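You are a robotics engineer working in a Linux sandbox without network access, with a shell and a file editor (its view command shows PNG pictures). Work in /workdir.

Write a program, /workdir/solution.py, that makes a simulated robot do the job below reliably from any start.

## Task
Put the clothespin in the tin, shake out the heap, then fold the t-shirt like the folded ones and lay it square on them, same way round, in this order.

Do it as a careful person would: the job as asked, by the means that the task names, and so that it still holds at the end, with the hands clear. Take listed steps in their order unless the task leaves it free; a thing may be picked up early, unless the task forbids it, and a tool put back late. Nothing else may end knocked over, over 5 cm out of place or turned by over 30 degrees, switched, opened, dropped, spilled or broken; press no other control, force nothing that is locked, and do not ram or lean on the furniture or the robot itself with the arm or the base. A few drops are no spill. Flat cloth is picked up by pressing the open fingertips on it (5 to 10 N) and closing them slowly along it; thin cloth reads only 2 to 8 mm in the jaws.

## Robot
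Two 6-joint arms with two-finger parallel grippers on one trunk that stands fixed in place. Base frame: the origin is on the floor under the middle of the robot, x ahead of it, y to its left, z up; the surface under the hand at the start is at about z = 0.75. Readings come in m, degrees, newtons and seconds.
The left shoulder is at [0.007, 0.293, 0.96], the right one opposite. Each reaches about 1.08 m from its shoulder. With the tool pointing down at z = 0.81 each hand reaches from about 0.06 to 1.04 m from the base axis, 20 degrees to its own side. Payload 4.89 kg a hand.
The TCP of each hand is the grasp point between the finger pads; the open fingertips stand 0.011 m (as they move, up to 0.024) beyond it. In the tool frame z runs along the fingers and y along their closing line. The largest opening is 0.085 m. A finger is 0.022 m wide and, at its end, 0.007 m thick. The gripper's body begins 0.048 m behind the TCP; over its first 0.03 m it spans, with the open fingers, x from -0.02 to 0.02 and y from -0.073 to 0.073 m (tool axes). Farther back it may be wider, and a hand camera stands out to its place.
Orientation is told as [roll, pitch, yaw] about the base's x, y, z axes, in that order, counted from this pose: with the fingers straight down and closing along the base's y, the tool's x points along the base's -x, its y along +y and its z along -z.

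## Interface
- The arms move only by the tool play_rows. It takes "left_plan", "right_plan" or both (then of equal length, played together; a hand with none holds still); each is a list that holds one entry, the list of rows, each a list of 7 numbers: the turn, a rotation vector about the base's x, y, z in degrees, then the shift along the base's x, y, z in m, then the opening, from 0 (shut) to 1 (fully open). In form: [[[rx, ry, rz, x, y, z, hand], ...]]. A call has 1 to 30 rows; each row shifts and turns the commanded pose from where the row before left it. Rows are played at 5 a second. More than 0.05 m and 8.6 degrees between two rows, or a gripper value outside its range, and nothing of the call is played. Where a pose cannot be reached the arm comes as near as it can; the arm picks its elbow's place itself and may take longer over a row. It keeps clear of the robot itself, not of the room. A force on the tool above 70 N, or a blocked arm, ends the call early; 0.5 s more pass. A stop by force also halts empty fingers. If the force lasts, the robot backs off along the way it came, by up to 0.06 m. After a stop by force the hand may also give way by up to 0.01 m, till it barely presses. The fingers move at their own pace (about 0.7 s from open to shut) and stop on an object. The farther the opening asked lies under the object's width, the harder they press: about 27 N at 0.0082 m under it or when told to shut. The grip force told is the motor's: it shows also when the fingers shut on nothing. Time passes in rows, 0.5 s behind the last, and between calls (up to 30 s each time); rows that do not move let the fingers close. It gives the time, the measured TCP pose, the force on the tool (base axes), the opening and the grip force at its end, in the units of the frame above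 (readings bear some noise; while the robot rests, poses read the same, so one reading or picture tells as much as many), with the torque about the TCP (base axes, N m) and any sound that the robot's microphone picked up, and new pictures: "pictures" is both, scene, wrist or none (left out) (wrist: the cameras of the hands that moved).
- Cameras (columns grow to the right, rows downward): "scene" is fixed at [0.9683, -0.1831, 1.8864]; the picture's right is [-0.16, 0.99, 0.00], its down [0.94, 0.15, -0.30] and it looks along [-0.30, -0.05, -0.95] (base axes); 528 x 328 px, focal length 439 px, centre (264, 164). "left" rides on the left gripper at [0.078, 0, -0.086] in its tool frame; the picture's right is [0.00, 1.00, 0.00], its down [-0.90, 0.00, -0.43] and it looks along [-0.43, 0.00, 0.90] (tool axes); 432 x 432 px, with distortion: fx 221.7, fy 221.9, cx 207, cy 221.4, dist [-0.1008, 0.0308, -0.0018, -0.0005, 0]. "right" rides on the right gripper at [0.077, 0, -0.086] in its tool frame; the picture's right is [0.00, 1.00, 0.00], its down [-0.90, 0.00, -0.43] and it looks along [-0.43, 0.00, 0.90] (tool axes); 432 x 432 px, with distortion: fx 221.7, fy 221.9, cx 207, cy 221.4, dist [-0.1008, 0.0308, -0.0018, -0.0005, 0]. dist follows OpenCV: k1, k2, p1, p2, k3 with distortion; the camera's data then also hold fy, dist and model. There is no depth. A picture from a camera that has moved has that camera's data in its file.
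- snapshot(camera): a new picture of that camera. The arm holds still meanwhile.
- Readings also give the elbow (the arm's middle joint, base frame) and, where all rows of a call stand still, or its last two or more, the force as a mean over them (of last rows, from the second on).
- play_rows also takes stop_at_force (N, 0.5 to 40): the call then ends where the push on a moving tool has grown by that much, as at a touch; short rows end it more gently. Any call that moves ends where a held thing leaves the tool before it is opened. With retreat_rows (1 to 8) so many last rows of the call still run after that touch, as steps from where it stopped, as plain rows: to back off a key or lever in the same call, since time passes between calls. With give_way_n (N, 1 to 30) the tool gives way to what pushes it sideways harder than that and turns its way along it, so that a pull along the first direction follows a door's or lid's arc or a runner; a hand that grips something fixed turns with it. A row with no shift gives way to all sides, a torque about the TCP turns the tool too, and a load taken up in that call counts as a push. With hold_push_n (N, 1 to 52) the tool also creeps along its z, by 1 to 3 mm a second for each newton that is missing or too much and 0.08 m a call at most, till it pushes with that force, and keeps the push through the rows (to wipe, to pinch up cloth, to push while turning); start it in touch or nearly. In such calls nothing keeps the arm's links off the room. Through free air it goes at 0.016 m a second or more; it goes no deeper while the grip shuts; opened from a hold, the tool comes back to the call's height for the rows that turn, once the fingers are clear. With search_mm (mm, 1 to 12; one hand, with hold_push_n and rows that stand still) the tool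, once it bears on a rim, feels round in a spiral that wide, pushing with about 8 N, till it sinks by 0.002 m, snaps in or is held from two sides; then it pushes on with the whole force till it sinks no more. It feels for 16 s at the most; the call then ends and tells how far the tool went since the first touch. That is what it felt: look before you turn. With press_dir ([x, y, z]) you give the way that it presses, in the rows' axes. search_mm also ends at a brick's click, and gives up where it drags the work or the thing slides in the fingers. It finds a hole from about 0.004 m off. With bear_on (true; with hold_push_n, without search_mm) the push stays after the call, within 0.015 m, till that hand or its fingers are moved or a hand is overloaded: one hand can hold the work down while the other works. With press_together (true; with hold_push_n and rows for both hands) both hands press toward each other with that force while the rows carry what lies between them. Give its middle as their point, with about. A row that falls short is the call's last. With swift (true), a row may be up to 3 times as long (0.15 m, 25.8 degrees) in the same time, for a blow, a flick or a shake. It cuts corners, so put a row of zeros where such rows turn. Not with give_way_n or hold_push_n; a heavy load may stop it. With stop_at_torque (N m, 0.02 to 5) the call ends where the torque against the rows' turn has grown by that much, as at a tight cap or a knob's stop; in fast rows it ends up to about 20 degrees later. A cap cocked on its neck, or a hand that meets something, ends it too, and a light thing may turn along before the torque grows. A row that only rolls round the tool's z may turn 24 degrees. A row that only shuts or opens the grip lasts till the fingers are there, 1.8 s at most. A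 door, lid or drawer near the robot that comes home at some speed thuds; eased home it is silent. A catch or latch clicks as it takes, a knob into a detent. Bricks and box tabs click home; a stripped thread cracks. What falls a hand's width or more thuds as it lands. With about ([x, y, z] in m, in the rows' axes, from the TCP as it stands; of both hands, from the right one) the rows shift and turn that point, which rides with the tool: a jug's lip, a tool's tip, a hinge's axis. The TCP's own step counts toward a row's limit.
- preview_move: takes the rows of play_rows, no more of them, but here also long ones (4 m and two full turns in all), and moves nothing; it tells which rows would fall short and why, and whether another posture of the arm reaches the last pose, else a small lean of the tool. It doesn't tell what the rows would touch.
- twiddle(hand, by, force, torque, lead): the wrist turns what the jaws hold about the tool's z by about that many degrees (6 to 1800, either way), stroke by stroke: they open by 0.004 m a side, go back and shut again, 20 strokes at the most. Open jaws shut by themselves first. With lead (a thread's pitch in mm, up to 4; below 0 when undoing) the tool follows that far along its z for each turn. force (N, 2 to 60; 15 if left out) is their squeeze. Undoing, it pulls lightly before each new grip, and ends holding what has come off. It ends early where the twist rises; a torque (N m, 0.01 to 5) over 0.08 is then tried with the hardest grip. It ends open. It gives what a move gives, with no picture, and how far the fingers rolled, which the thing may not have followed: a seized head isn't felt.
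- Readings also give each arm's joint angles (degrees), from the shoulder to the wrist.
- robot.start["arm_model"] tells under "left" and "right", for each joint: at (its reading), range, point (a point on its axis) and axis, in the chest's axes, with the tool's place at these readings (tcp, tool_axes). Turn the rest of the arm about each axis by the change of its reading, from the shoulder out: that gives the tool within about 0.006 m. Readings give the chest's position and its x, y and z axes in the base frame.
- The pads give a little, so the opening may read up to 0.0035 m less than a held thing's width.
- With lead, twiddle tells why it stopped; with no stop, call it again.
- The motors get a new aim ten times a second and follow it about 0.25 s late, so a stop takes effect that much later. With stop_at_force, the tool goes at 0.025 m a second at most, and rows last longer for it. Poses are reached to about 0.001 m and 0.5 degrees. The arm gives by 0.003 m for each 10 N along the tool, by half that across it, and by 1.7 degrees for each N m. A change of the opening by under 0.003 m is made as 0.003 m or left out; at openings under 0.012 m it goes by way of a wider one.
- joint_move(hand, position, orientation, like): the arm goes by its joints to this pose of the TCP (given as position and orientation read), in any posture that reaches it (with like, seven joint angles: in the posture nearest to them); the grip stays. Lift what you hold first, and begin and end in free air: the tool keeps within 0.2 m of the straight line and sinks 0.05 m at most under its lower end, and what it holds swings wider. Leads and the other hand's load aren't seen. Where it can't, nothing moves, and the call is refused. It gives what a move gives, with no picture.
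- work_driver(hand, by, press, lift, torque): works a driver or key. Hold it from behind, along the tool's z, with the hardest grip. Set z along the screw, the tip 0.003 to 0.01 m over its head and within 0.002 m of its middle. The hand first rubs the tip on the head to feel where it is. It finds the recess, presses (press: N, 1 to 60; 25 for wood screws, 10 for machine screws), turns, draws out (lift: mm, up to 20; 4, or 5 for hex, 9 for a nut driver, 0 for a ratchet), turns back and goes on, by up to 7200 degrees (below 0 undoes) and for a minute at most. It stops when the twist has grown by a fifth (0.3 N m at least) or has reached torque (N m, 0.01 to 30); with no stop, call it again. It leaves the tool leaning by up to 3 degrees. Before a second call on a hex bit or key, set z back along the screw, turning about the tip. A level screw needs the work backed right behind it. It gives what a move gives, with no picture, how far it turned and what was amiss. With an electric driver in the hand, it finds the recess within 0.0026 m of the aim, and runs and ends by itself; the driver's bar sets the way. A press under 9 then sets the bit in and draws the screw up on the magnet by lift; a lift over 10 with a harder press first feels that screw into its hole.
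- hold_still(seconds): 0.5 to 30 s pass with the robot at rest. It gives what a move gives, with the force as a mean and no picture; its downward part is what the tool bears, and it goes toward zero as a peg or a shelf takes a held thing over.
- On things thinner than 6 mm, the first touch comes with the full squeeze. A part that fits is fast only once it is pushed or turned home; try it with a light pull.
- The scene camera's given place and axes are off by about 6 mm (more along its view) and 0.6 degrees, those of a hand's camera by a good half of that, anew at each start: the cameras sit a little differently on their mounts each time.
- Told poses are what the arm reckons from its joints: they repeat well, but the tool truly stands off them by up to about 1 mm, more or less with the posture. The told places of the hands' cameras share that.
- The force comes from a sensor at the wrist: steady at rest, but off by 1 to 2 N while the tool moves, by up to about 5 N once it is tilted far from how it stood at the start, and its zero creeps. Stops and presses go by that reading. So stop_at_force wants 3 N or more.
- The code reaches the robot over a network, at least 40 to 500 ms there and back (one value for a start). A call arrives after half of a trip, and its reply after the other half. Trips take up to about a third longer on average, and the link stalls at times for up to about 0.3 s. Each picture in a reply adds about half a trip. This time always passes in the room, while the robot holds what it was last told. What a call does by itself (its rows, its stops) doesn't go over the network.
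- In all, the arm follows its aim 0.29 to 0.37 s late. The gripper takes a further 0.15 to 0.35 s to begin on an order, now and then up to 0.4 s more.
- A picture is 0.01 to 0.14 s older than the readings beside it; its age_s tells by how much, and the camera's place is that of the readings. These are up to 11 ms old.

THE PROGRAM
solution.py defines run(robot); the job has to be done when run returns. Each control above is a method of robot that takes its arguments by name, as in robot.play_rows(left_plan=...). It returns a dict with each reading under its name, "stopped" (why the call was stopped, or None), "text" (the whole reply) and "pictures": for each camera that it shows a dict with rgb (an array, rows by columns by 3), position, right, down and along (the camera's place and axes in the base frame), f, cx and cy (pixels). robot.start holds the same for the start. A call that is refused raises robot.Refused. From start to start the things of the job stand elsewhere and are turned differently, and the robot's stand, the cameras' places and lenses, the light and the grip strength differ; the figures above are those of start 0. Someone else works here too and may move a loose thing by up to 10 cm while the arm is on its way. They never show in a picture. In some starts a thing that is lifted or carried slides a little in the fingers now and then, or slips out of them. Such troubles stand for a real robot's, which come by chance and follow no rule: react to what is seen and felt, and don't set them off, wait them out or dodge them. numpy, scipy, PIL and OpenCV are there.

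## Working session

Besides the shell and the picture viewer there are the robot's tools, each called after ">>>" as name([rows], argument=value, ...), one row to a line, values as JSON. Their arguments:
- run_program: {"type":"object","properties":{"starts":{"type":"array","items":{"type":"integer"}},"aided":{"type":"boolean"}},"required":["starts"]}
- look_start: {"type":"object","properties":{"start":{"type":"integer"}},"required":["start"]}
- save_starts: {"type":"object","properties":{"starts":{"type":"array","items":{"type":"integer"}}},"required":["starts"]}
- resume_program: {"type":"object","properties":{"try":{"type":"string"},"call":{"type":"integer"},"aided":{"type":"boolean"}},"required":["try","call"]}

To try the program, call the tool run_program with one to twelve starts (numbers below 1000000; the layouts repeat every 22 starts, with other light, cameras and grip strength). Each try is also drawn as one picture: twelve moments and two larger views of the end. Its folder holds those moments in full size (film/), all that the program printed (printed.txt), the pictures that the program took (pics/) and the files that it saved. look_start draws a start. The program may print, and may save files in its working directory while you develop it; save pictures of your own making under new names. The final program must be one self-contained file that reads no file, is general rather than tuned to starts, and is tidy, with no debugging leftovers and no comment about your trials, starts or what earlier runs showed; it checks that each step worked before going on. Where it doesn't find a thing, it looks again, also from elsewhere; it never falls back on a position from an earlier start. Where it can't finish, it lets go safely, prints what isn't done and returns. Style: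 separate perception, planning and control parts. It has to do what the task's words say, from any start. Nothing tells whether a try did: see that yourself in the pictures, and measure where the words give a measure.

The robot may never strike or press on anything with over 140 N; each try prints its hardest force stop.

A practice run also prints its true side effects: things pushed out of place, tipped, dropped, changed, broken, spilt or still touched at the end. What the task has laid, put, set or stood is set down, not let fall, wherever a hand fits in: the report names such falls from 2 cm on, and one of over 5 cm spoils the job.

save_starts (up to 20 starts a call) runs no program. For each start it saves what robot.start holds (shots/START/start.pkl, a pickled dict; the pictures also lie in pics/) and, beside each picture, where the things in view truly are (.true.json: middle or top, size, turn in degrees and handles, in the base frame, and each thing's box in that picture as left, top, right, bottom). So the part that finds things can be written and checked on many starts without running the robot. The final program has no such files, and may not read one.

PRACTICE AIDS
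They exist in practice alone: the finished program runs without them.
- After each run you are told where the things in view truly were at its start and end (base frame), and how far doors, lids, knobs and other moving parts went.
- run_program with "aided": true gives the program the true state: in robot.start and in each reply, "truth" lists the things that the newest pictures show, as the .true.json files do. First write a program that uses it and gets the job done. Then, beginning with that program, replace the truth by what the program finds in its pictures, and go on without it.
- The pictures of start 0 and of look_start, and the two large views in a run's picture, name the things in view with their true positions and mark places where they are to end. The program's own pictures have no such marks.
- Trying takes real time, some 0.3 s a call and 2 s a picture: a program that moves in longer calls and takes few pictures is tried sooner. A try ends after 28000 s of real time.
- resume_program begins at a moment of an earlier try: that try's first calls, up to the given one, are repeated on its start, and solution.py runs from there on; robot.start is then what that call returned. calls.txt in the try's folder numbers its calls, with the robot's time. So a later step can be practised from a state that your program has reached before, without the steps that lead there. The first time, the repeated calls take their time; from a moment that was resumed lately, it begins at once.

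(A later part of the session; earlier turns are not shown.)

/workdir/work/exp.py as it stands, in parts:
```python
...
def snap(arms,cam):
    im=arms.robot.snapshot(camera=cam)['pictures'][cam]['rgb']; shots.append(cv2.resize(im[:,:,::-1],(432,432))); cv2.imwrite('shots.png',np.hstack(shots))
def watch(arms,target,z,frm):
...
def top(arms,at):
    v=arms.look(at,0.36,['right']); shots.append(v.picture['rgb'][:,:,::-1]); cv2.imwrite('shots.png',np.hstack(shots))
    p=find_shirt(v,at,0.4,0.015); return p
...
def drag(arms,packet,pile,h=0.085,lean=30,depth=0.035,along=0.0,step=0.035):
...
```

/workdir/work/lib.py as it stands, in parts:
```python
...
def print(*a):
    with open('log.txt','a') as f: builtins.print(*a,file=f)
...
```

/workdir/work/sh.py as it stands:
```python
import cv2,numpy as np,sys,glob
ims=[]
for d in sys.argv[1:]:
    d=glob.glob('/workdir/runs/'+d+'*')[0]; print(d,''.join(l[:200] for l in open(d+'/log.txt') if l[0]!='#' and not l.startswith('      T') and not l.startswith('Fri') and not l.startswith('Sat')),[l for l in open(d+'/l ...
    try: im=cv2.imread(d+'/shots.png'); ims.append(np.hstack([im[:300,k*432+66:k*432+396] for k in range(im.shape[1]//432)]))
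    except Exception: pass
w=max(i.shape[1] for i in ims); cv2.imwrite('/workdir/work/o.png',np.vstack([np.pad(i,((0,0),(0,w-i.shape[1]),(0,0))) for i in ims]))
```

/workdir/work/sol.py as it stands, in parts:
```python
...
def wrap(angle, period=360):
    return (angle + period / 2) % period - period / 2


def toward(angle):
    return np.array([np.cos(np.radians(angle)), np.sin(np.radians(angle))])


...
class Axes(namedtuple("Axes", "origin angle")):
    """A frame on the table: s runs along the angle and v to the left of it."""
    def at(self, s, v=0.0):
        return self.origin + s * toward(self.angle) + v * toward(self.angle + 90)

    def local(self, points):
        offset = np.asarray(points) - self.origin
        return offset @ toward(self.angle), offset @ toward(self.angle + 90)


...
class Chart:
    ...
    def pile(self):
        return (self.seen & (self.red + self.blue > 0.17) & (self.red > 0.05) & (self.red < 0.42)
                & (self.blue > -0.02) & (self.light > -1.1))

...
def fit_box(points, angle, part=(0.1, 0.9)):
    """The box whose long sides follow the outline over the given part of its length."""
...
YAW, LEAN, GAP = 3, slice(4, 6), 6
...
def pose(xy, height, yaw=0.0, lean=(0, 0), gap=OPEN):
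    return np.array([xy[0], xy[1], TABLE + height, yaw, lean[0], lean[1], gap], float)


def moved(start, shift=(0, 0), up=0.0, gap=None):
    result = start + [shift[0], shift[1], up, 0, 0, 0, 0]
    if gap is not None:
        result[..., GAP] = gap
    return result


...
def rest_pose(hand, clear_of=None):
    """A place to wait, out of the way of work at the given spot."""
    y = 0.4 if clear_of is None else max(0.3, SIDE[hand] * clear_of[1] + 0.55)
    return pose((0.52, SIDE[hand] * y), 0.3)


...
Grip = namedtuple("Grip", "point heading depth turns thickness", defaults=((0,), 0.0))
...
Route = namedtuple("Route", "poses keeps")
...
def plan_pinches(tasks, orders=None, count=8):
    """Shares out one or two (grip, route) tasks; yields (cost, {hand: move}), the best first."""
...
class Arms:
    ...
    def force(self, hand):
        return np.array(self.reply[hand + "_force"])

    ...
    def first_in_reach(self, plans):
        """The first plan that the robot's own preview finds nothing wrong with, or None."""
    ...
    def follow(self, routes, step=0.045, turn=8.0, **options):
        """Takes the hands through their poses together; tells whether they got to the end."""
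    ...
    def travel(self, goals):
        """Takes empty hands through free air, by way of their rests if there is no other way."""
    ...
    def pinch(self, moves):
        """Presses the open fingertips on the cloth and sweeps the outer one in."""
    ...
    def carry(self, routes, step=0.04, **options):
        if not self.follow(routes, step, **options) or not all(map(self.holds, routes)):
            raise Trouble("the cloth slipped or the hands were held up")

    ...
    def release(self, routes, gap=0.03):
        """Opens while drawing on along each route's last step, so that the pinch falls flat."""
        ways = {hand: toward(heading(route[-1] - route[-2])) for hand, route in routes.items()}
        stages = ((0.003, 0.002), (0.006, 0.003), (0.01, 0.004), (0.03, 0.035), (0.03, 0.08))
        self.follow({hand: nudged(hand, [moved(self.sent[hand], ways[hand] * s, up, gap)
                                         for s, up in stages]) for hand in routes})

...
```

>>> resume_program(try="014_start118", call=93)

```text
start 118: the program ran to its end; ended at 200 s after 17 calls; force stops 0; side effects: none; picture: runs/028_start118/film.png
truly, at the start (base frame, m): clothespin middle [0.524, -0.11, 0.758], turned 43.0 degrees; peg tin top [0.754, -0.453, 0.754], turned -90.0 degrees; blue t-shirt middle [0.508, 0.245, 0.782], its own corners (two of the hem, then the upper outer ends) [[0.511, 0.166, 0.751], [0.504, 0.238, 0.751], [0.607, 0.293, 0.751], [0.43, 0.191, 0.751]], the middle of its top edge [0.532, 0.328, 0.755], 21% lying open; tin middle [0.754, -0.453, 0.767], turned -90.0 degrees; folded t-shirt middle [0.552, -0.513, 0.781], turned -83.0 degrees; folded t-shirt middle [0.554, -0.517, 0.76], turned -85.0 degrees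; sponge middle [0.72, 0.35, 0.766]; wide three-petal cone middle [0.932, -0.404, 0.768], its own corners [[0.897, -0.37, 0.766], [0.904, -0.443, 0.759], [0.923, -0.443, 0.78], [0.958, -0.398, 0.753]], 49% lying open; pencil middle [0.8, 0.26, 0.754], turned -2.0 degrees; narrow three-petal cone middle [0.929, -0.486, 0.777], its own corners [[0.903, -0.457, 0.752], [0.917, -0.524, 0.752], [0.954, -0.514, 0.752], [0.959, -0.459, 0.751]], 67% lying open; rose stem middle [0.83, 0.205, 0.752], turned 2.0 degrees; rose stem middle [0.83, 0.17, 0.752], turned 0.0 degrees; paper offcut middle [0.851, 0.333, 0.75], its own corners [[0.831, 0.34, 0.75], [0.847, 0.303, 0.75], [0.85, 0.302, 0.75], [0.87, 0.358, 0.75]], 100% lying open
truly, at the end (base frame, m): clothespin middle [0.756, -0.458, 0.762], turned 90.0 degrees; peg tin top [0.754, -0.453, 0.754], turned -90.0 degrees; blue t-shirt middle [0.548, -0.501, 0.805], its own corners (two of the hem, then the upper outer ends) [[0.467, -0.567, 0.801], [0.45, -0.483, 0.801], [0.56, -0.408, 0.797], [0.538, -0.552, 0.799]], the middle of its top edge [0.439, -0.52, 0.79], 27% lying open; folded t-shirt middle [0.554, -0.526, 0.781], turned -81.0 degrees; folded t-shirt middle [0.554, -0.521, 0.76], turned -85.0 degrees; tin middle [0.754, -0.453, 0.767], turned -90.0 degrees; sponge middle [0.72, 0.35, 0.766]; narrow three-petal cone middle [0.929, -0.486, 0.777], its own corners [[0.903, -0.457, 0.752], [0.917, -0.524, 0.752], [0.954, -0.514, 0.752], [0.959, -0.459, 0.751]], 67% lying open; wide three-petal cone middle [0.932, -0.404, 0.768], its own corners [[0.897, -0.37, 0.766], [0.904, -0.443, 0.759], [0.923, -0.443, 0.78], [0.958, -0.398, 0.753]], 49% lying open; pencil middle [0.8, 0.26, 0.754], turned -2.0 degrees
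```

>>> resume_program(try="014_start118", call=93)

```text
start 118: the program ran to its end; ended at 204 s after 16 calls; force stops 0; side effects: none; picture: runs/029_start118/film.png
truly, at the start (base frame, m): clothespin middle [0.524, -0.11, 0.758], turned 43.0 degrees; peg tin top [0.754, -0.453, 0.754], turned -90.0 degrees; blue t-shirt middle [0.508, 0.245, 0.782], its own corners (two of the hem, then the upper outer ends) [[0.511, 0.166, 0.751], [0.504, 0.238, 0.751], [0.607, 0.293, 0.751], [0.43, 0.191, 0.751]], the middle of its top edge [0.532, 0.328, 0.755], 21% lying open; tin middle [0.754, -0.453, 0.767], turned -90.0 degrees; folded t-shirt middle [0.552, -0.513, 0.781], turned -83.0 degrees; folded t-shirt middle [0.554, -0.517, 0.76], turned -85.0 degrees; sponge middle [0.72, 0.35, 0.766]; wide three-petal cone middle [0.932, -0.404, 0.768], its own corners [[0.897, -0.37, 0.766], [0.904, -0.443, 0.759], [0.923, -0.443, 0.78], [0.958, -0.398, 0.753]], 49% lying open; pencil middle [0.8, 0.26, 0.754], turned -2.0 degrees; narrow three-petal cone middle [0.929, -0.486, 0.777], its own corners [[0.903, -0.457, 0.752], [0.917, -0.524, 0.752], [0.954, -0.514, 0.752], [0.959, -0.459, 0.751]], 67% lying open; rose stem middle [0.83, 0.205, 0.752], turned 2.0 degrees; rose stem middle [0.83, 0.17, 0.752], turned 0.0 degrees; paper offcut middle [0.851, 0.333, 0.75], its own corners [[0.831, 0.34, 0.75], [0.847, 0.303, 0.75], [0.85, 0.302, 0.75], [0.87, 0.358, 0.75]], 100% lying open
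truly, at the end (base frame, m): clothespin middle [0.756, -0.458, 0.762], turned 90.0 degrees; peg tin top [0.754, -0.453, 0.754], turned -90.0 degrees; blue t-shirt middle [0.566, -0.508, 0.811], its own corners (two of the hem, then the upper outer ends) [[0.482, -0.534, 0.803], [0.478, -0.468, 0.815], [0.579, -0.45, 0.797], [0.542, -0.546, 0.813]], the middle of its top edge [0.457, -0.499, 0.813], 24% lying open; folded t-shirt middle [0.552, -0.513, 0.781], turned -83.0 degrees; folded t-shirt middle [0.554, -0.517, 0.76], turned -85.0 degrees; tin middle [0.754, -0.453, 0.767], turned -90.0 degrees; sponge middle [0.72, 0.35, 0.766]; narrow three-petal cone middle [0.929, -0.486, 0.777], its own corners [[0.903, -0.457, 0.752], [0.917, -0.524, 0.752], [0.954, -0.514, 0.752], [0.959, -0.459, 0.751]], 67% lying open; wide three-petal cone middle [0.932, -0.404, 0.768], its own corners [[0.897, -0.37, 0.766], [0.904, -0.443, 0.759], [0.923, -0.443, 0.78], [0.958, -0.398, 0.753]], 49% lying open; pencil middle [0.8, 0.26, 0.754], turned -2.0 degrees
```

```bash
cd /workdir/work; python3 sh.py 028 029 | cut -c1-160
```

```text
/workdir/runs/028_start118   * variant drag(arms,packet,pile,h=0.105,lean=-10,depth=0.042,along=0.012)
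  * laid Box(centre=array([ 0.545, -0.508]), angle=np.float64(14.37464351571202), length=np.float64(0.21145783400724838), width=np.float64(0.17716150210145523))
END Fri Dec 25 18:10:36 2026 wall 112
 []
/workdir/runs/029_start118   * variant tr2(arms,packet,pile._replace(angle=187.5),[(-0.0,0.04,5),(0.02,0.1,8),(0.07,0.18,8),(0.1,0.26,8)],[(0.16,0.22,8),(0.16,0
  * [ 5.  8.  8.  8.  8.  8.  8.  8.  8.  8.  8.  8.  8.  8. 10. 25.]
  * laid Box(centre=array([ 0.563, -0.51 ]), angle=np.float64(0.9851807779081551), length=np.float64(0.2029897971793434), width=np.float64(0.1682631672254507)) 
END Fri Dec 25 18:13:38 2026 wall 138
 []
```

View /workdir/work/o.png

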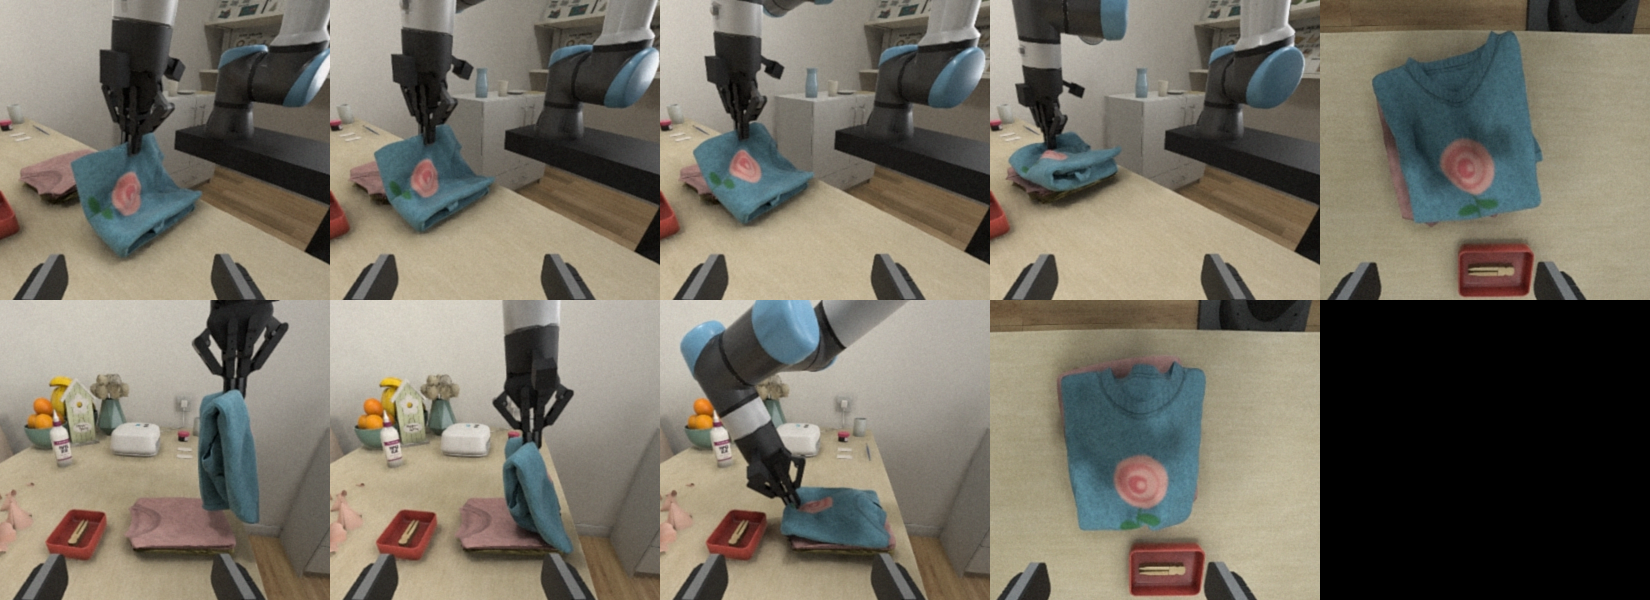

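```bash
cd /workdir/work; cat >> exp.py <<'E'
def twist2(arms,packet,pile,force=10,gap=0.08,across=0):
    by=wrap(pile.angle-packet.angle)*1.04; T=Axes(pile.centre,pile.angle)
    p=pose(packet.centre,0.0,wrap(packet.angle+90+across,180),gap=gap)
    if abs(p[YAW]+by)>120: p[YAW]-=180*np.sign(p[YAW]+by)
    arms.travel({'right':moved(p,up=0.06),'left':rest_pose('left')})
    arms.follow({'right':[moved(p,up=0.012),moved(p,up=0.001)]})
    p=moved(p,up=0.001+(arms.force('right')[2]-force)*0.00043)
    q=p.copy(); q[YAW]+=by; q[:2]=T.at(0,T.local(packet.centre)[1])
    arms.follow({'right':[p,q]},turn=8); arms.follow({'right':[moved(q,up=0.08)]})
    b=fit_box(top(arms,q[:2]),pile.angle); sol.print('twisted',b); return b
def sideturn(arms,packet,pile,h=0.11,lean=-10,depth=0.042,along=-0.005,ell=0.14,low=0.022,step=0.03):
    S=Axes(packet.centre,packet.angle); T=Axes(pile.centre,pile.angle); a=packet.width/2-depth
    grip=Grip(S.at(along,-a),wrap(packet.angle-90),depth,(0,),0.002); a+=0.008; h0=grip.heading; h1=pile.angle-90
    def P(axle,hd,z,l=lean): return pose(axle+ell*toward(hd),z,hd,-l*toward(hd),0)
    A0=S.at(along,ell-a); v=max(T.local(A0)[1],0.09+0.14+ell); A1=T.at(along,v)
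    poses=[P(A0+(A1-A0)*t,h0+(h1-h0)*t,low,0) for t in np.linspace(0,1,9)]
    poses+=[pose(T.at(along,s-a),z,h1,-lean*toward(h1),0) for s,z in((0.22,h),(0.15,h),(0.09,h),(0.035,0.042+0.04),(0,0.042+0.022))]
    m=arms.first_in_reach(plan_pinches([(grip,Route(np.array(poses),np.zeros(len(poses))))],[('right',)]))['right']
    arms.pinch({'right':m})
    arms.carry({'right':m.carry[:5]},step); watch(arms,np.array([0.52,-0.25]),0.84,40); snap(arms,'left')
    for a,c in((5,9),(9,11),(11,14)):
        arms.carry({'right':m.carry[a:c]},step); snap(arms,'left')
    arms.release({'right':m.carry},0.045)
E
cat > queue.txt <<'E'
drag(arms,twist2(arms,packet,pile),pile,h=0.115,lean=-10,depth=0.042,along=-0.005)
sideturn(arms,packet,pile)
E
```

```text
(no output)
```

>>> resume_program(try="014_start118", call=93)

```text
start 118: the program ran to its end; ended at 216 s after 23 calls; force stops 0; side effects: none; picture: runs/030_start118/film.png
truly, at the start (base frame, m): clothespin middle [0.524, -0.11, 0.758], turned 43.0 degrees; peg tin top [0.754, -0.453, 0.754], turned -90.0 degrees; blue t-shirt middle [0.508, 0.245, 0.782], its own corners (two of the hem, then the upper outer ends) [[0.511, 0.166, 0.751], [0.504, 0.238, 0.751], [0.607, 0.293, 0.751], [0.43, 0.191, 0.751]], the middle of its top edge [0.532, 0.328, 0.755], 21% lying open; tin middle [0.754, -0.453, 0.767], turned -90.0 degrees; folded t-shirt middle [0.552, -0.513, 0.781], turned -83.0 degrees; folded t-shirt middle [0.554, -0.517, 0.76], turned -85.0 degrees; sponge middle [0.72, 0.35, 0.766]; wide three-petal cone middle [0.932, -0.404, 0.768], its own corners [[0.897, -0.37, 0.766], [0.904, -0.443, 0.759], [0.923, -0.443, 0.78], [0.958, -0.398, 0.753]], 49% lying open; pencil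 middle [0.8, 0.26, 0.754], turned -2.0 degrees; narrow three-petal cone middle [0.929, -0.486, 0.777], its own corners [[0.903, -0.457, 0.752], [0.917, -0.524, 0.752], [0.954, -0.514, 0.752], [0.959, -0.459, 0.751]], 67% lying open; rose stem middle [0.83, 0.205, 0.752], turned 2.0 degrees; rose stem middle [0.83, 0.17, 0.752], turned 0.0 degrees; paper offcut middle [0.851, 0.333, 0.75], its own corners [[0.831, 0.34, 0.75], [0.847, 0.303, 0.75], [0.85, 0.302, 0.75], [0.87, 0.358, 0.75]], 100% lying open
truly, at the end (base frame, m): clothespin middle [0.756, -0.458, 0.762], turned 90.0 degrees; peg tin top [0.754, -0.453, 0.754], turned -90.0 degrees; blue t-shirt middle [0.541, -0.511, 0.804], its own corners (two of the hem, then the upper outer ends) [[0.624, -0.443, 0.802], [0.637, -0.529, 0.801], [0.529, -0.602, 0.818], [0.553, -0.457, 0.805]], the middle of its top edge [0.651, -0.506, 0.793], 26% lying open; folded t-shirt middle [0.555, -0.531, 0.781], turned -81.0 degrees; folded t-shirt middle [0.555, -0.524, 0.76], turned -85.0 degrees; tin middle [0.754, -0.453, 0.767], turned -90.0 degrees; sponge middle [0.72, 0.35, 0.766]; narrow three-petal cone middle [0.929, -0.486, 0.777], its own corners [[0.903, -0.457, 0.752], [0.917, -0.524, 0.752], [0.954, -0.514, 0.752], [0.959, -0.459, 0.751]], 67% lying open; wide three-petal cone middle [0.932, -0.404, 0.768], its own corners [[0.897, -0.37, 0.766], [0.904, -0.443, 0.759], [0.923, -0.443, 0.78], [0.958, -0.398, 0.753]], 49% lying open; pencil middle [0.8, 0.26, 0.754], turned -2.0 degrees
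```

>>> resume_program(try="014_start118", call=93)

```text
start 118: the program ran to its end; ended at 208 s after 17 calls; force stops 0; side effects: none; picture: runs/031_start118/film.png
truly, at the start (base frame, m): clothespin middle [0.524, -0.11, 0.758], turned 43.0 degrees; peg tin top [0.754, -0.453, 0.754], turned -90.0 degrees; blue t-shirt middle [0.508, 0.245, 0.782], its own corners (two of the hem, then the upper outer ends) [[0.511, 0.166, 0.751], [0.504, 0.238, 0.751], [0.607, 0.293, 0.751], [0.43, 0.191, 0.751]], the middle of its top edge [0.532, 0.328, 0.755], 21% lying open; tin middle [0.754, -0.453, 0.767], turned -90.0 degrees; folded t-shirt middle [0.552, -0.513, 0.781], turned -83.0 degrees; folded t-shirt middle [0.554, -0.517, 0.76], turned -85.0 degrees; sponge middle [0.72, 0.35, 0.766]; wide three-petal cone middle [0.932, -0.404, 0.768], its own corners [[0.897, -0.37, 0.766], [0.904, -0.443, 0.759], [0.923, -0.443, 0.78], [0.958, -0.398, 0.753]], 49% lying open; pencil middle [0.8, 0.26, 0.754], turned -2.0 degrees; narrow three-petal cone middle [0.929, -0.486, 0.777], its own corners [[0.903, -0.457, 0.752], [0.917, -0.524, 0.752], [0.954, -0.514, 0.752], [0.959, -0.459, 0.751]], 67% lying open; rose stem middle [0.83, 0.205, 0.752], turned 2.0 degrees; rose stem middle [0.83, 0.17, 0.752], turned 0.0 degrees; paper offcut middle [0.851, 0.333, 0.75], its own corners [[0.831, 0.34, 0.75], [0.847, 0.303, 0.75], [0.85, 0.302, 0.75], [0.87, 0.358, 0.75]], 100% lying open
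truly, at the end (base frame, m): clothespin middle [0.756, -0.458, 0.762], turned 90.0 degrees; peg tin top [0.754, -0.453, 0.754], turned -90.0 degrees; blue t-shirt middle [0.544, -0.513, 0.806], its own corners (two of the hem, then the upper outer ends) [[0.629, -0.449, 0.802], [0.64, -0.536, 0.802], [0.529, -0.598, 0.82], [0.559, -0.464, 0.805]], the middle of its top edge [0.653, -0.51, 0.793], 27% lying open; folded t-shirt middle [0.552, -0.517, 0.781], turned -83.0 degrees; folded t-shirt middle [0.554, -0.518, 0.76], turned -85.0 degrees; tin middle [0.754, -0.453, 0.767], turned -90.0 degrees; sponge middle [0.72, 0.35, 0.766]; narrow three-petal cone middle [0.929, -0.486, 0.777], its own corners [[0.903, -0.457, 0.752], [0.917, -0.524, 0.752], [0.954, -0.514, 0.752], [0.959, -0.459, 0.751]], 67% lying open; wide three-petal cone middle [0.932, -0.404, 0.768], its own corners [[0.897, -0.37, 0.766], [0.904, -0.443, 0.759], [0.923, -0.443, 0.78], [0.958, -0.398, 0.753]], 49% lying open; pencil middle [0.8, 0.26, 0.754], turned -2.0 degrees
```

```bash
cd /workdir/work; python3 sh.py 030 031 | cut -c1-160; grep twist2 ../runs/030*/log.txt | cut -c1-150
```

```text
/workdir/runs/030_start118   * variant drag(arms,twist2(arms,packet,pile),pile,h=0.115,lean=-10,depth=0.042,along=-0.005)
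      > stopped in row 2 (right hand): the held thing left the tool; the commanded pose is now the measured one
  * twisted Box(centre=array([ 0.511, -0.144]), angle=np.float64(9.82978067296806), length=np.float64(0.21363371289665578), width=np.float64(0.18125552035499237
  * laid Box(centre=array([ 0.55 , -0.513]), angle=np.float64(8.851950379333386), length=np.float64(0.21161712638630487), width=np.float64(0.1777949124928247)) 
END Fri Dec 25 18:19:36 2026 wall 216
 []
/workdir/runs/031_start118   * variant sideturn(arms,packet,pile)
  * laid Box(centre=array([ 0.551, -0.512]), angle=np.float64(9.619596418204441), length=np.float64(0.20541779145680394), width=np.float64(0.18298275380825493))
END Fri Dec 25 18:23:41 2026 wall 194
 []
  * variant drag(arms,twist2(arms,packet,pile),pile,h=0.115,lean=-10,depth=0.042,along=-0.005)
#1 178.4 w2 n9 travel<twist2<<module> L [0.52, 0.399, 1.06] [0, 0, 0] F[-0.6, -0.1, -0.5] o0.0853 R [0.529, -0.142, 0.822] [0, 0, 93] F[0.1, -0.3, 0.7
#2 180.5 w8 n3 twist2<<module><run R [0.531, -0.14, 0.768] [0, 0, 93] F[-0.9, -1.3, 12.8] o0.0817 
#3 186.2 w40 n24 twist2<<module><run R [0.504, -0.144, 0.767] [0, 0, -90] F[0.7, 0.1, 7.2] o0.0817 
#4 187.7 w9 n2 twist2<<module><run R [0.502, -0.145, 0.844] [0, 0, -90] F[0.3, -0.2, 0.0] o0.0853 STOP stopped in row 2 (right hand): the held thing l
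#6 snapshot {'camera': 'right'} view<look<top<twist2
```

View /workdir/work/o.png

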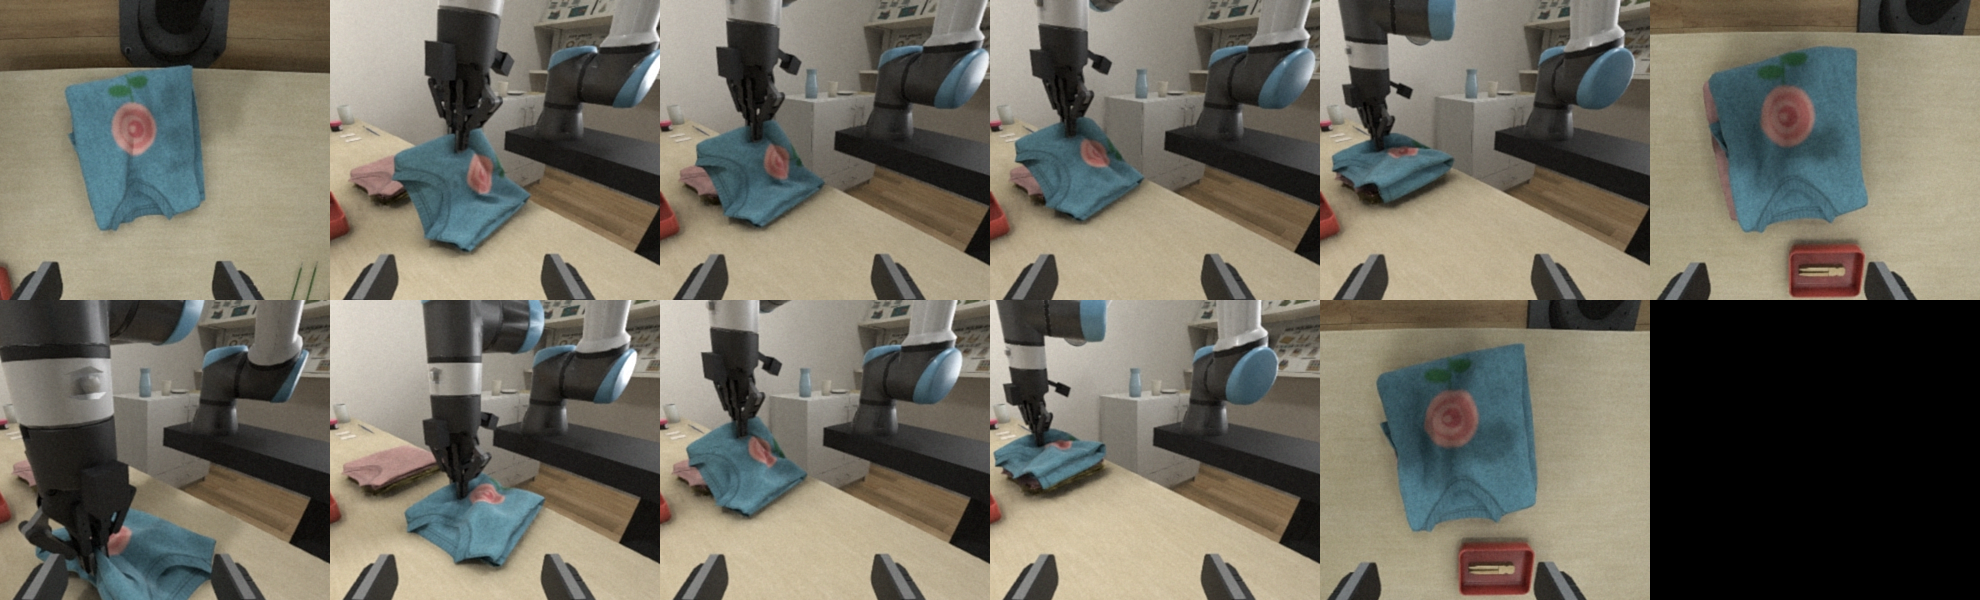

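```bash
cd /workdir && cat work/sol.py | sed -n 1,420p
```

```text
"""Put the clothespin in the tin, shake out the heap, fold the t-shirt and lay it on the pile.

Perception lays the hand cameras' pictures out on the table and measures things there.
Planning turns those measures into routes of the fingertips that both arms can follow.
Control plays the routes and checks the grips. The job, at the end, ties the three together.
Lengths are in metres, angles in degrees, all in the base frame.
"""
import functools
import heapq
import itertools
import re
from collections import namedtuple

import cv2
import numpy as np
from scipy.spatial.transform import Rotation

TABLE = 0.75
OPEN = 0.085
SIDE = {"left": 1, "right": -1}
OTHER = {"left": "right", "right": "left"}


class Trouble(Exception):
    """A step did not work out."""


def wrap(angle, period=360):
    return (angle + period / 2) % period - period / 2


def toward(angle):
    return np.array([np.cos(np.radians(angle)), np.sin(np.radians(angle))])


def heading(vector):
    vector = np.asarray(vector)
    return np.degrees(np.arctan2(vector[..., 1], vector[..., 0]))


def distance(a, b):
    return np.linalg.norm(np.asarray(a) - b, axis=-1)


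class Axes(namedtuple("Axes", "origin angle")):
    """A frame on the table: s runs along the angle and v to the left of it."""

    def at(self, s, v=0.0):
        return self.origin + s * toward(self.angle) + v * toward(self.angle + 90)

    def local(self, points):
        offset = np.asarray(points) - self.origin
        return offset @ toward(self.angle), offset @ toward(self.angle + 90)


Box = namedtuple("Box", "centre angle length width")


# ---------------------------------------------------------------------------------- perception

class View:
    """A hand camera's picture as log brightness, redness and blueness relative to the table."""

    OPEN_FINGERS = [(0, 310), (50, 300), (105, 245), (135, 245), (140, 290), (115, 350),
                    (125, 360), (285, 360), (297, 350), (272, 290), (275, 245), (305, 245),
                    (365, 300), (432, 315), (432, 432), (0, 432)]
    ANY_FINGERS = [(0, 310), (105, 238), (305, 238), (432, 315), (432, 432), (0, 432)]

    def __init__(self, picture, opening):
        self.picture = picture
        logs = np.log(cv2.GaussianBlur(picture["rgb"].astype(np.float32), (0, 0), 0.8) + 4)
        red, green, blue = np.moveaxis(logs, 2, 0)
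        tones = np.dstack([logs.mean(2), red - green, blue - green])
        fingers = self.OPEN_FINGERS if opening > OPEN - 0.004 else self.ANY_FINGERS
        self.clear = cv2.fillPoly(np.ones(red.shape, np.uint8), [np.array(fingers)], 0)
        pale = tones[(self.clear > 0) & (abs(tones[..., 1] - 0.1) < 0.16)
                     & (abs(tones[..., 2] + 0.19) < 0.19)]
        if len(pale) < 100:
            raise Trouble("the camera does not see the table")
        bright = pale[pale[:, 0] > np.percentile(pale[:, 0], 90) - 0.25]
        self.tones = tones - np.median(bright, 0)

    def pixels(self, points):
        camera = self.picture
        offset = points - np.asarray(camera["position"])
        depth = np.maximum(offset @ np.asarray(camera["along"]), 1e-3)
        x = offset @ np.asarray(camera["right"]) / depth
        y = offset @ np.asarray(camera["down"]) / depth
        k1, k2, p1, p2, k3 = camera["dist"]
        r2 = np.minimum(x * x + y * y, 4)
        scale = 1 + r2 * (k1 + r2 * (k2 + r2 * k3))
        x, y = (x * scale + 2 * p1 * x * y + p2 * (r2 + 2 * x * x),
                y * scale + 2 * p2 * x * y + p1 * (r2 + 2 * y * y))
        return ((camera["cx"] + camera["f"] * x).astype(np.float32),
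                (camera["cy"] + camera["fy"] * y).astype(np.float32))


class Chart:
    """A view laid out on a level square of the given half size, at a height over the table."""

    def __init__(self, view, centre, half, height=0.002, step=0.002):
        self.step = step
        ticks = np.arange(-half, half, step)
        self.xy = np.stack(np.meshgrid(centre[0] + ticks, centre[1] + ticks, indexing="ij"), -1)
        level = np.full(self.xy.shape[:2], TABLE + height)
        columns, rows = view.pixels(np.dstack([self.xy, level]))
        self.seen = cv2.remap(view.clear, columns, rows, cv2.INTER_NEAREST) > 0
        tones = cv2.remap(view.tones, columns, rows, cv2.INTER_LINEAR,
                          borderMode=cv2.BORDER_REPLICATE)
        self.light, self.red, self.blue = np.moveaxis(tones, 2, 0)

    def disc(self, size):
        return cv2.getStructuringElement(cv2.MORPH_ELLIPSE, (int(size / self.step) | 1,) * 2)

    def morph(self, mask, operation, size):
        return cv2.morphologyEx(mask.astype(np.uint8), operation, self.disc(size)) > 0

    def against_surroundings(self, tone, size=0.06):
        coarse = np.clip(128 + 100 * tone, 0, 255).astype(np.uint8)
        return tone - (cv2.medianBlur(coarse, int(size / self.step) | 1) - 127.5) / 100

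    def table(self):
        return self.seen & (self.light > -0.9) & (np.hypot(self.red, self.blue) < 0.13)

    def shirt(self):
        return self.seen & (self.blue - self.red > 0.33) & (self.red < -0.15)

    def pile(self):
        return (self.seen & (self.red + self.blue > 0.17) & (self.red > 0.05) & (self.red < 0.42)
                & (self.blue > -0.02) & (self.light > -1.1))

    def tin(self):
        return self.seen & (self.red > 0.33) & (self.red + self.blue > 0.42)

    def blobs(self, mask, least_area):
        """The mask's connected parts with their holes filled, the largest first."""
        contours, _ = cv2.findContours(mask.astype(np.uint8), cv2.RETR_EXTERNAL,
                                       cv2.CHAIN_APPROX_SIMPLE)
        for contour in sorted(contours, key=cv2.contourArea, reverse=True):
            if cv2.contourArea(contour) * self.step ** 2 >= least_area:
                yield cv2.drawContours(np.zeros(mask.shape, np.uint8), [contour], 0, 1, -1) > 0

    def whole(self, blob):
        return self.seen[self.morph(blob, cv2.MORPH_DILATE, 0.012)].all()

    def on_table(self, blob, share):
        ring = (self.morph(blob, cv2.MORPH_DILATE, 0.05) & self.seen
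                & ~self.morph(blob, cv2.MORPH_DILATE, 0.02))
        return ring.any() and self.table()[ring].mean() > share

    def box(self, blob):
        centre, (a, b), angle = cv2.minAreaRect(self.xy[blob].astype(np.float32))
        return Box(np.array(centre), angle if a > b else angle + 90, max(a, b), min(a, b))


def find_peg(view, near, half):
    chart = Chart(view, near, half, 0.01)
    warm = chart.seen & (chart.against_surroundings(chart.red - chart.blue) > 0.085)
    for blob in chart.blobs(chart.morph(warm, cv2.MORPH_CLOSE, 0.008), 0.0005):
        box = chart.box(blob)
        if (0.06 < box.length < 0.11 and 0.011 < box.width < 0.04 and chart.whole(blob)
                and 0 < chart.red[blob].mean() < 0.125 and -0.22 < chart.blue[blob].mean() < -0.04
                and chart.light[blob].mean() > -0.85 and chart.on_table(blob, 0.55)):
            points = chart.xy[blob]
            axis = np.linalg.eigh(np.cov(points.T))[1][:, 1]
            return box._replace(angle=heading(axis))
    return None


def find_tin(view, near, half):
    chart = Chart(view, near, half, 0.03)
    for blob in chart.blobs(chart.morph(chart.tin(), cv2.MORPH_CLOSE, 0.008), 0.006):
        box = chart.box(blob)
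        if (0.1 < box.length < 0.17 and 0.07 < box.width < 0.13 and chart.whole(blob)
                and chart.on_table(blob, 0.3)):
            return box
    return None


def shows_peg_in(view, tin):
    chart = Chart(view, tin.centre, 0.08, 0.018, 0.001)
    s, v = Axes(tin.centre, tin.angle).local(chart.xy)
    inside = chart.seen & (abs(s) < tin.length / 2 - 0.012) & (abs(v) < tin.width / 2 - 0.012)
    wood = inside & (chart.red < 0.3) & (chart.blue < 0.02) & (chart.light > -1.1)
    return wood.sum() * chart.step ** 2 > 0.0004


def find_pile(view, near, half, height=0.035):
    """The top folded shirt; the box's angle points to its collar."""
    chart = Chart(view, near, half, height)
    for blob in chart.blobs(chart.morph(chart.pile(), cv2.MORPH_OPEN, 0.012), 0.022):
        box = chart.box(blob)
        if box.length < 0.3 and chart.whole(blob) and chart.on_table(blob, 0.3):
            box = fit_box(chart.xy[blob], box.angle)
            s, v = Axes(box.centre, box.angle).local(chart.xy)
            seams = np.maximum(-chart.against_surroundings(chart.light, 0.02), 0)
            seams[~blob] = 0.1
            middle = (abs(v) < 0.25 * box.width) & (abs(s) < box.length / 2 - 0.006)
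            ahead, behind = (seams[middle & (way * s > 0.2 * box.length)].mean() for way in (1, -1))
            return box._replace(angle=wrap(box.angle + (0 if ahead > behind else 180)))
    return None


def find_shirt(view, near, half, height=0.002):
    """The points that the shirt covers, or None unless all of it is in view."""
    chart = Chart(view, near, half, height, 0.003)
    for blob in chart.blobs(chart.shirt(), 0.02):
        if chart.whole(blob) and chart.on_table(blob, 0.15):
            return chart.xy[blob]
    return None


def edges_across(s, v, stations):
    """The least and the greatest v of the points at each station of s."""
    cuts = [v[abs(s - station) < 0.005] for station in stations]
    return np.array([(cut.min(), cut.max()) if len(cut) else (np.nan, np.nan) for cut in cuts]).T


def fit_box(points, angle, part=(0.1, 0.9)):
    """The box whose long sides follow the outline over the given part of its length."""
    axes = Axes(points.mean(0), angle)
    for _ in range(2):
        s, v = axes.local(points)
        stations = s.min() + np.ptp(s) * np.linspace(*part, 16)
        low, high = edges_across(s, v, stations)
        middle = (low + high) / 2
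        slope = np.nanmedian((middle[8:] - middle[:8]) / (stations[8:] - stations[:8]))
        axes = Axes(axes.at(0, np.nanmedian(middle - slope * stations)),
                    axes.angle + np.degrees(np.arctan(slope)))
    width = np.nanmedian(high - low)
    s, v = axes.local(points)
    low, high = edges_across(v, s, width * np.linspace(-0.42, 0.42, 15))
    start, end = np.nanpercentile(low, 25), np.nanpercentile(high, 75)
    return Box(axes.at((start + end) / 2), axes.angle, end - start, width)


def outermost(points, angle):
    reach = points @ toward(angle)
    return points[reach > reach.max() - 0.002].mean(0)


def corner_heading(points, corner):
    return heading(corner - points[distance(points, corner) < 0.035].mean(0))


def far_ends(points):
    """The two points of the outline that lie farthest apart."""
    hull = cv2.convexHull(points.astype(np.float32))[:, 0]
    spans = distance(hull[:, None], hull)
    return hull[list(np.unravel_index(spans.argmax(), spans.shape))].astype(float)


def find_hem(points):
    """Axes in the middle of the hem, if one end of the outline is square and as wide as a hem."""
    depth, best = 0.09, (0.88, None)
    for angle in range(0, 360, 2):
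        s, v = Axes(np.zeros(2), angle).local(points)
        band = v[s < np.percentile(s, 0.5) + depth]
        width = np.ptp(np.percentile(band, [0.5, 99.5]))
        fill = len(band) * 0.003 ** 2 / (depth * width)
        if 0.26 < width < 0.36 and fill > best[0]:
            best = (fill, angle)
    if best[1] is None:
        return None
    left, right = (outermost(points[points @ toward(best[1]) < (points @ toward(best[1])).min()
                                    + depth], best[1] + side * 135) for side in (1, -1))
    return Axes((left + right) / 2, best[1]), left, right


def shows_print(view, points):
    chart = Chart(view, points.mean(0), 0.3, step=0.003)
    cloth = next(chart.blobs(chart.shirt(), 0.012))
    inner = chart.morph(cloth, cv2.MORPH_ERODE, 0.02)
    return (inner & (chart.red > 0.1)).sum() * chart.step ** 2 > 0.001


def shows_edge(view, grip):
    """Whether the cloth still lies where the grip expects it: under it, and not beyond."""
    chart = Chart(view, grip.point, 0.09, grip.thickness)
    s, v = Axes(grip.point, grip.heading).local(chart.xy)
    line = chart.seen & (abs(v) < 0.004)
    under = ~chart.table()[line & (abs(s) < 0.008)]
    beyond = chart.shirt()[line & (abs(s - grip.depth - 0.03) < 0.008)]
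    return under.sum() >= 0.3 * len(under) and beyond.sum() <= 0.7 * len(beyond)


class Floorplan:
    """How much each spot of the table is in the way of the shirt: 1 on things and off the table."""

    def __init__(self, view, centre):
        chart = Chart(view, centre, 0.65, 0.0, 0.004)
        thin = chart.against_surroundings(chart.red, 0.03) < -0.045
        cloth = chart.morph(chart.shirt(), cv2.MORPH_DILATE, 0.04)
        free = cloth | (chart.table() & ~chart.morph(thin, cv2.MORPH_OPEN, 0.004))
        self.chart = chart
        room = cv2.distanceTransform(free.astype(np.uint8), cv2.DIST_L2, 5) * chart.step
        self.xy, self.step = chart.xy[::2, ::2], 2 * chart.step
        self.crowding = (np.clip(1 - room / 0.035, 0, 1) ** 2)[::2, ::2]

    def overlap(self, outline, angle):
        """For each spot, the crowded area under the outline (s, v) laid there at this angle."""
        corners = np.array([Axes(np.zeros(2), angle).at(s, v) for s, v in outline]) / self.step
        half = int(abs(corners).max()) + 1
        stamp = cv2.fillPoly(np.zeros((2 * half + 1,) * 2, np.float32),
                             [np.round(corners[:, ::-1] + half).astype(np.int32)], 1)
        free = cv2.filter2D(1 - self.crowding, -1, stamp, borderType=cv2.BORDER_CONSTANT)
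        return (stamp.sum() - free) * self.step ** 2


# ------------------------------------------------------------------------------------ planning
# A pose is an array: the point between the fingertips (x, y, z), the hand's yaw, the lean of
# the fingers as a level vector (two numbers), and the opening.

YAW, LEAN, GAP = 3, slice(4, 6), 6
DOWN = Rotation.from_matrix(np.diag([-1.0, 1.0, -1.0]))
CAMERA = np.array([0.078, 0, -0.086])
CLEAR = 0.15


def pose(xy, height, yaw=0.0, lean=(0, 0), gap=OPEN):
    return np.array([xy[0], xy[1], TABLE + height, yaw, lean[0], lean[1], gap], float)


def moved(start, shift=(0, 0), up=0.0, gap=None):
    result = start + [shift[0], shift[1], up, 0, 0, 0, 0]
    if gap is not None:
        result[..., GAP] = gap
    return result


def tip_lead(gap):
    """How far the fingertips stand beyond the TCP; they swing forward as they shut."""
    link = 0.05715
    return 0.024 - link + np.sqrt(link ** 2 - (gap / 2 - 0.0055) ** 2)


def tool_frames(poses):
    """The TCP positions and the rotations of an array of poses."""
    zero = np.zeros(len(poses))
    tilt = Rotation.from_rotvec(np.c_[poses[:, 5], -poses[:, 4], zero], degrees=True)
    turns = tilt * Rotation.from_rotvec(np.c_[zero, zero, poses[:, YAW]], degrees=True) * DOWN
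    return poses[:, :3] - turns.apply([0, 0, 1]) * tip_lead(poses[:, GAP:]), turns


def arm_base(hand):
    return np.array([0.06, 0.42 * SIDE[hand]])


def unwound(hand, xy, yaw):
    """The same yaw, counted within the turn that the wrist has there."""
    ahead = heading(np.asarray(xy) - arm_base(hand))
    return ahead + wrap(yaw - ahead)


class Postures:
    """How an arm stands at each of an array of poses."""

    UPPER, FORE, OFFSET, WRIST, HAND = 0.425, 0.3922, 0.134, 0.0997, 0.2423

    def __init__(self, hand, poses):
        side, up = SIDE[hand], np.array([0, 0, 1.0])
        tcp, turns = tool_frames(poses)
        x, y, z = np.moveaxis(turns.as_matrix(), 2, 0)
        base = np.append(arm_base(hand), 0.96)
        wrist = tcp - self.HAND * z
        radius = np.maximum(distance(wrist[:, :2], base[:2]), self.OFFSET)
        swing = np.radians(heading(wrist - base)) + side * np.arcsin(self.OFFSET / radius)
        ahead = np.c_[np.cos(swing), np.sin(swing), np.zeros(len(poses))]
        inward = side * np.cross(ahead, up)
        link = side * np.cross(inward, z)
        link /= np.linalg.norm(link, axis=1, keepdims=True)
        knuckle = wrist - self.WRIST * link
        out, rise = ((knuckle - base) * ahead).sum(1), knuckle[:, 2] - base[2]
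        stretch = np.hypot(out, rise)
        cosine = (stretch ** 2 + self.UPPER ** 2 - self.FORE ** 2) / (2 * stretch * self.UPPER)
        shoulder = np.arctan2(out, rise) - np.arccos(np.clip(cosine, -1, 1))
        elbow = base + self.UPPER * (np.sin(shoulder)[:, None] * ahead
                                     + np.cos(shoulder)[:, None] * up)
        self.roll = np.degrees(np.arctan2((np.cross(link, x) * z).sum(1), -(link * x).sum(1)))
        aside, camera = self.OFFSET * inward, tcp + 0.075 * x - 0.095 * z
        base = base + 0 * tcp
        self.limbs = [(base - 0.12 * up, base, 0.07, 3), (base, base + aside, 0.065, 3),
                      (base + aside, elbow + aside, 0.06, 8), (elbow, knuckle - aside, 0.05, 8),
                      (knuckle - aside, knuckle, 0.05, 3), (knuckle, wrist, 0.05, 3),
                      (wrist, tcp - 0.07 * z, 0.045, 5), (camera, camera, 0.03, 1),
                      (tcp - 0.04 * (z + y), tcp - 0.04 * (z - y), 0.025, 2)]
        lowest = np.minimum(knuckle[:, 2] - 0.07, camera[:, 2] - 0.038)
        lowest = np.minimum(lowest, tcp[:, 2] - 0.04 * (z[:, 2] + abs(y[:, 2])) - 0.025)
        self.fits = ((stretch > 0.185) & (stretch < 0.81) & (shoulder > np.radians(-25))
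                     & (distance(tcp[:, :2], base[:, :2]) > 0.24) & (abs(self.roll) < 168)
                     & (lowest > TABLE))

    def balls(self):
        centres = [a + (b - a) * t for a, b, _, n in self.limbs for t in np.linspace(0, 1, n)]
        return np.stack(centres, 1), np.array([r for _, _, r, n in self.limbs for _ in range(n)])


def clearance(one, other):
    """The least room between two arms that go through their postures together."""
    (a, radii_a), (b, radii_b) = one.balls, other.balls
    return (distance(a[:, :, None], b[:, None]) - radii_a[:, None] - radii_b).min()


def eased(hand, poses):
    """The poses, leant outward or inward as little as brings them in reach; None if none does."""
    poses = np.array(poses, float)
    short = ~Postures(hand, poses).fits
    if short.any():
        outward = poses[short, :2] - arm_base(hand)
        radius = np.linalg.norm(outward, axis=1, keepdims=True)
        utmost = outward / radius * np.where(radius > 0.55, 72, -45)
        shares = np.linspace(0, 1, 37)[:, None, None]
        trials = np.repeat(poses[None, short], len(shares), 0)
        trials[..., LEAN] += shares * (utmost - trials[..., LEAN])
        fits = Postures(hand, trials.reshape(-1, 7)).fits.reshape(len(shares), -1)
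        if not fits.any(0).all():
            return None
        poses[short] = trials[fits.argmax(0), np.arange(short.sum())]
    return poses if (abs(np.diff(Postures(hand, poses).roll)) < 180).all() else None
```

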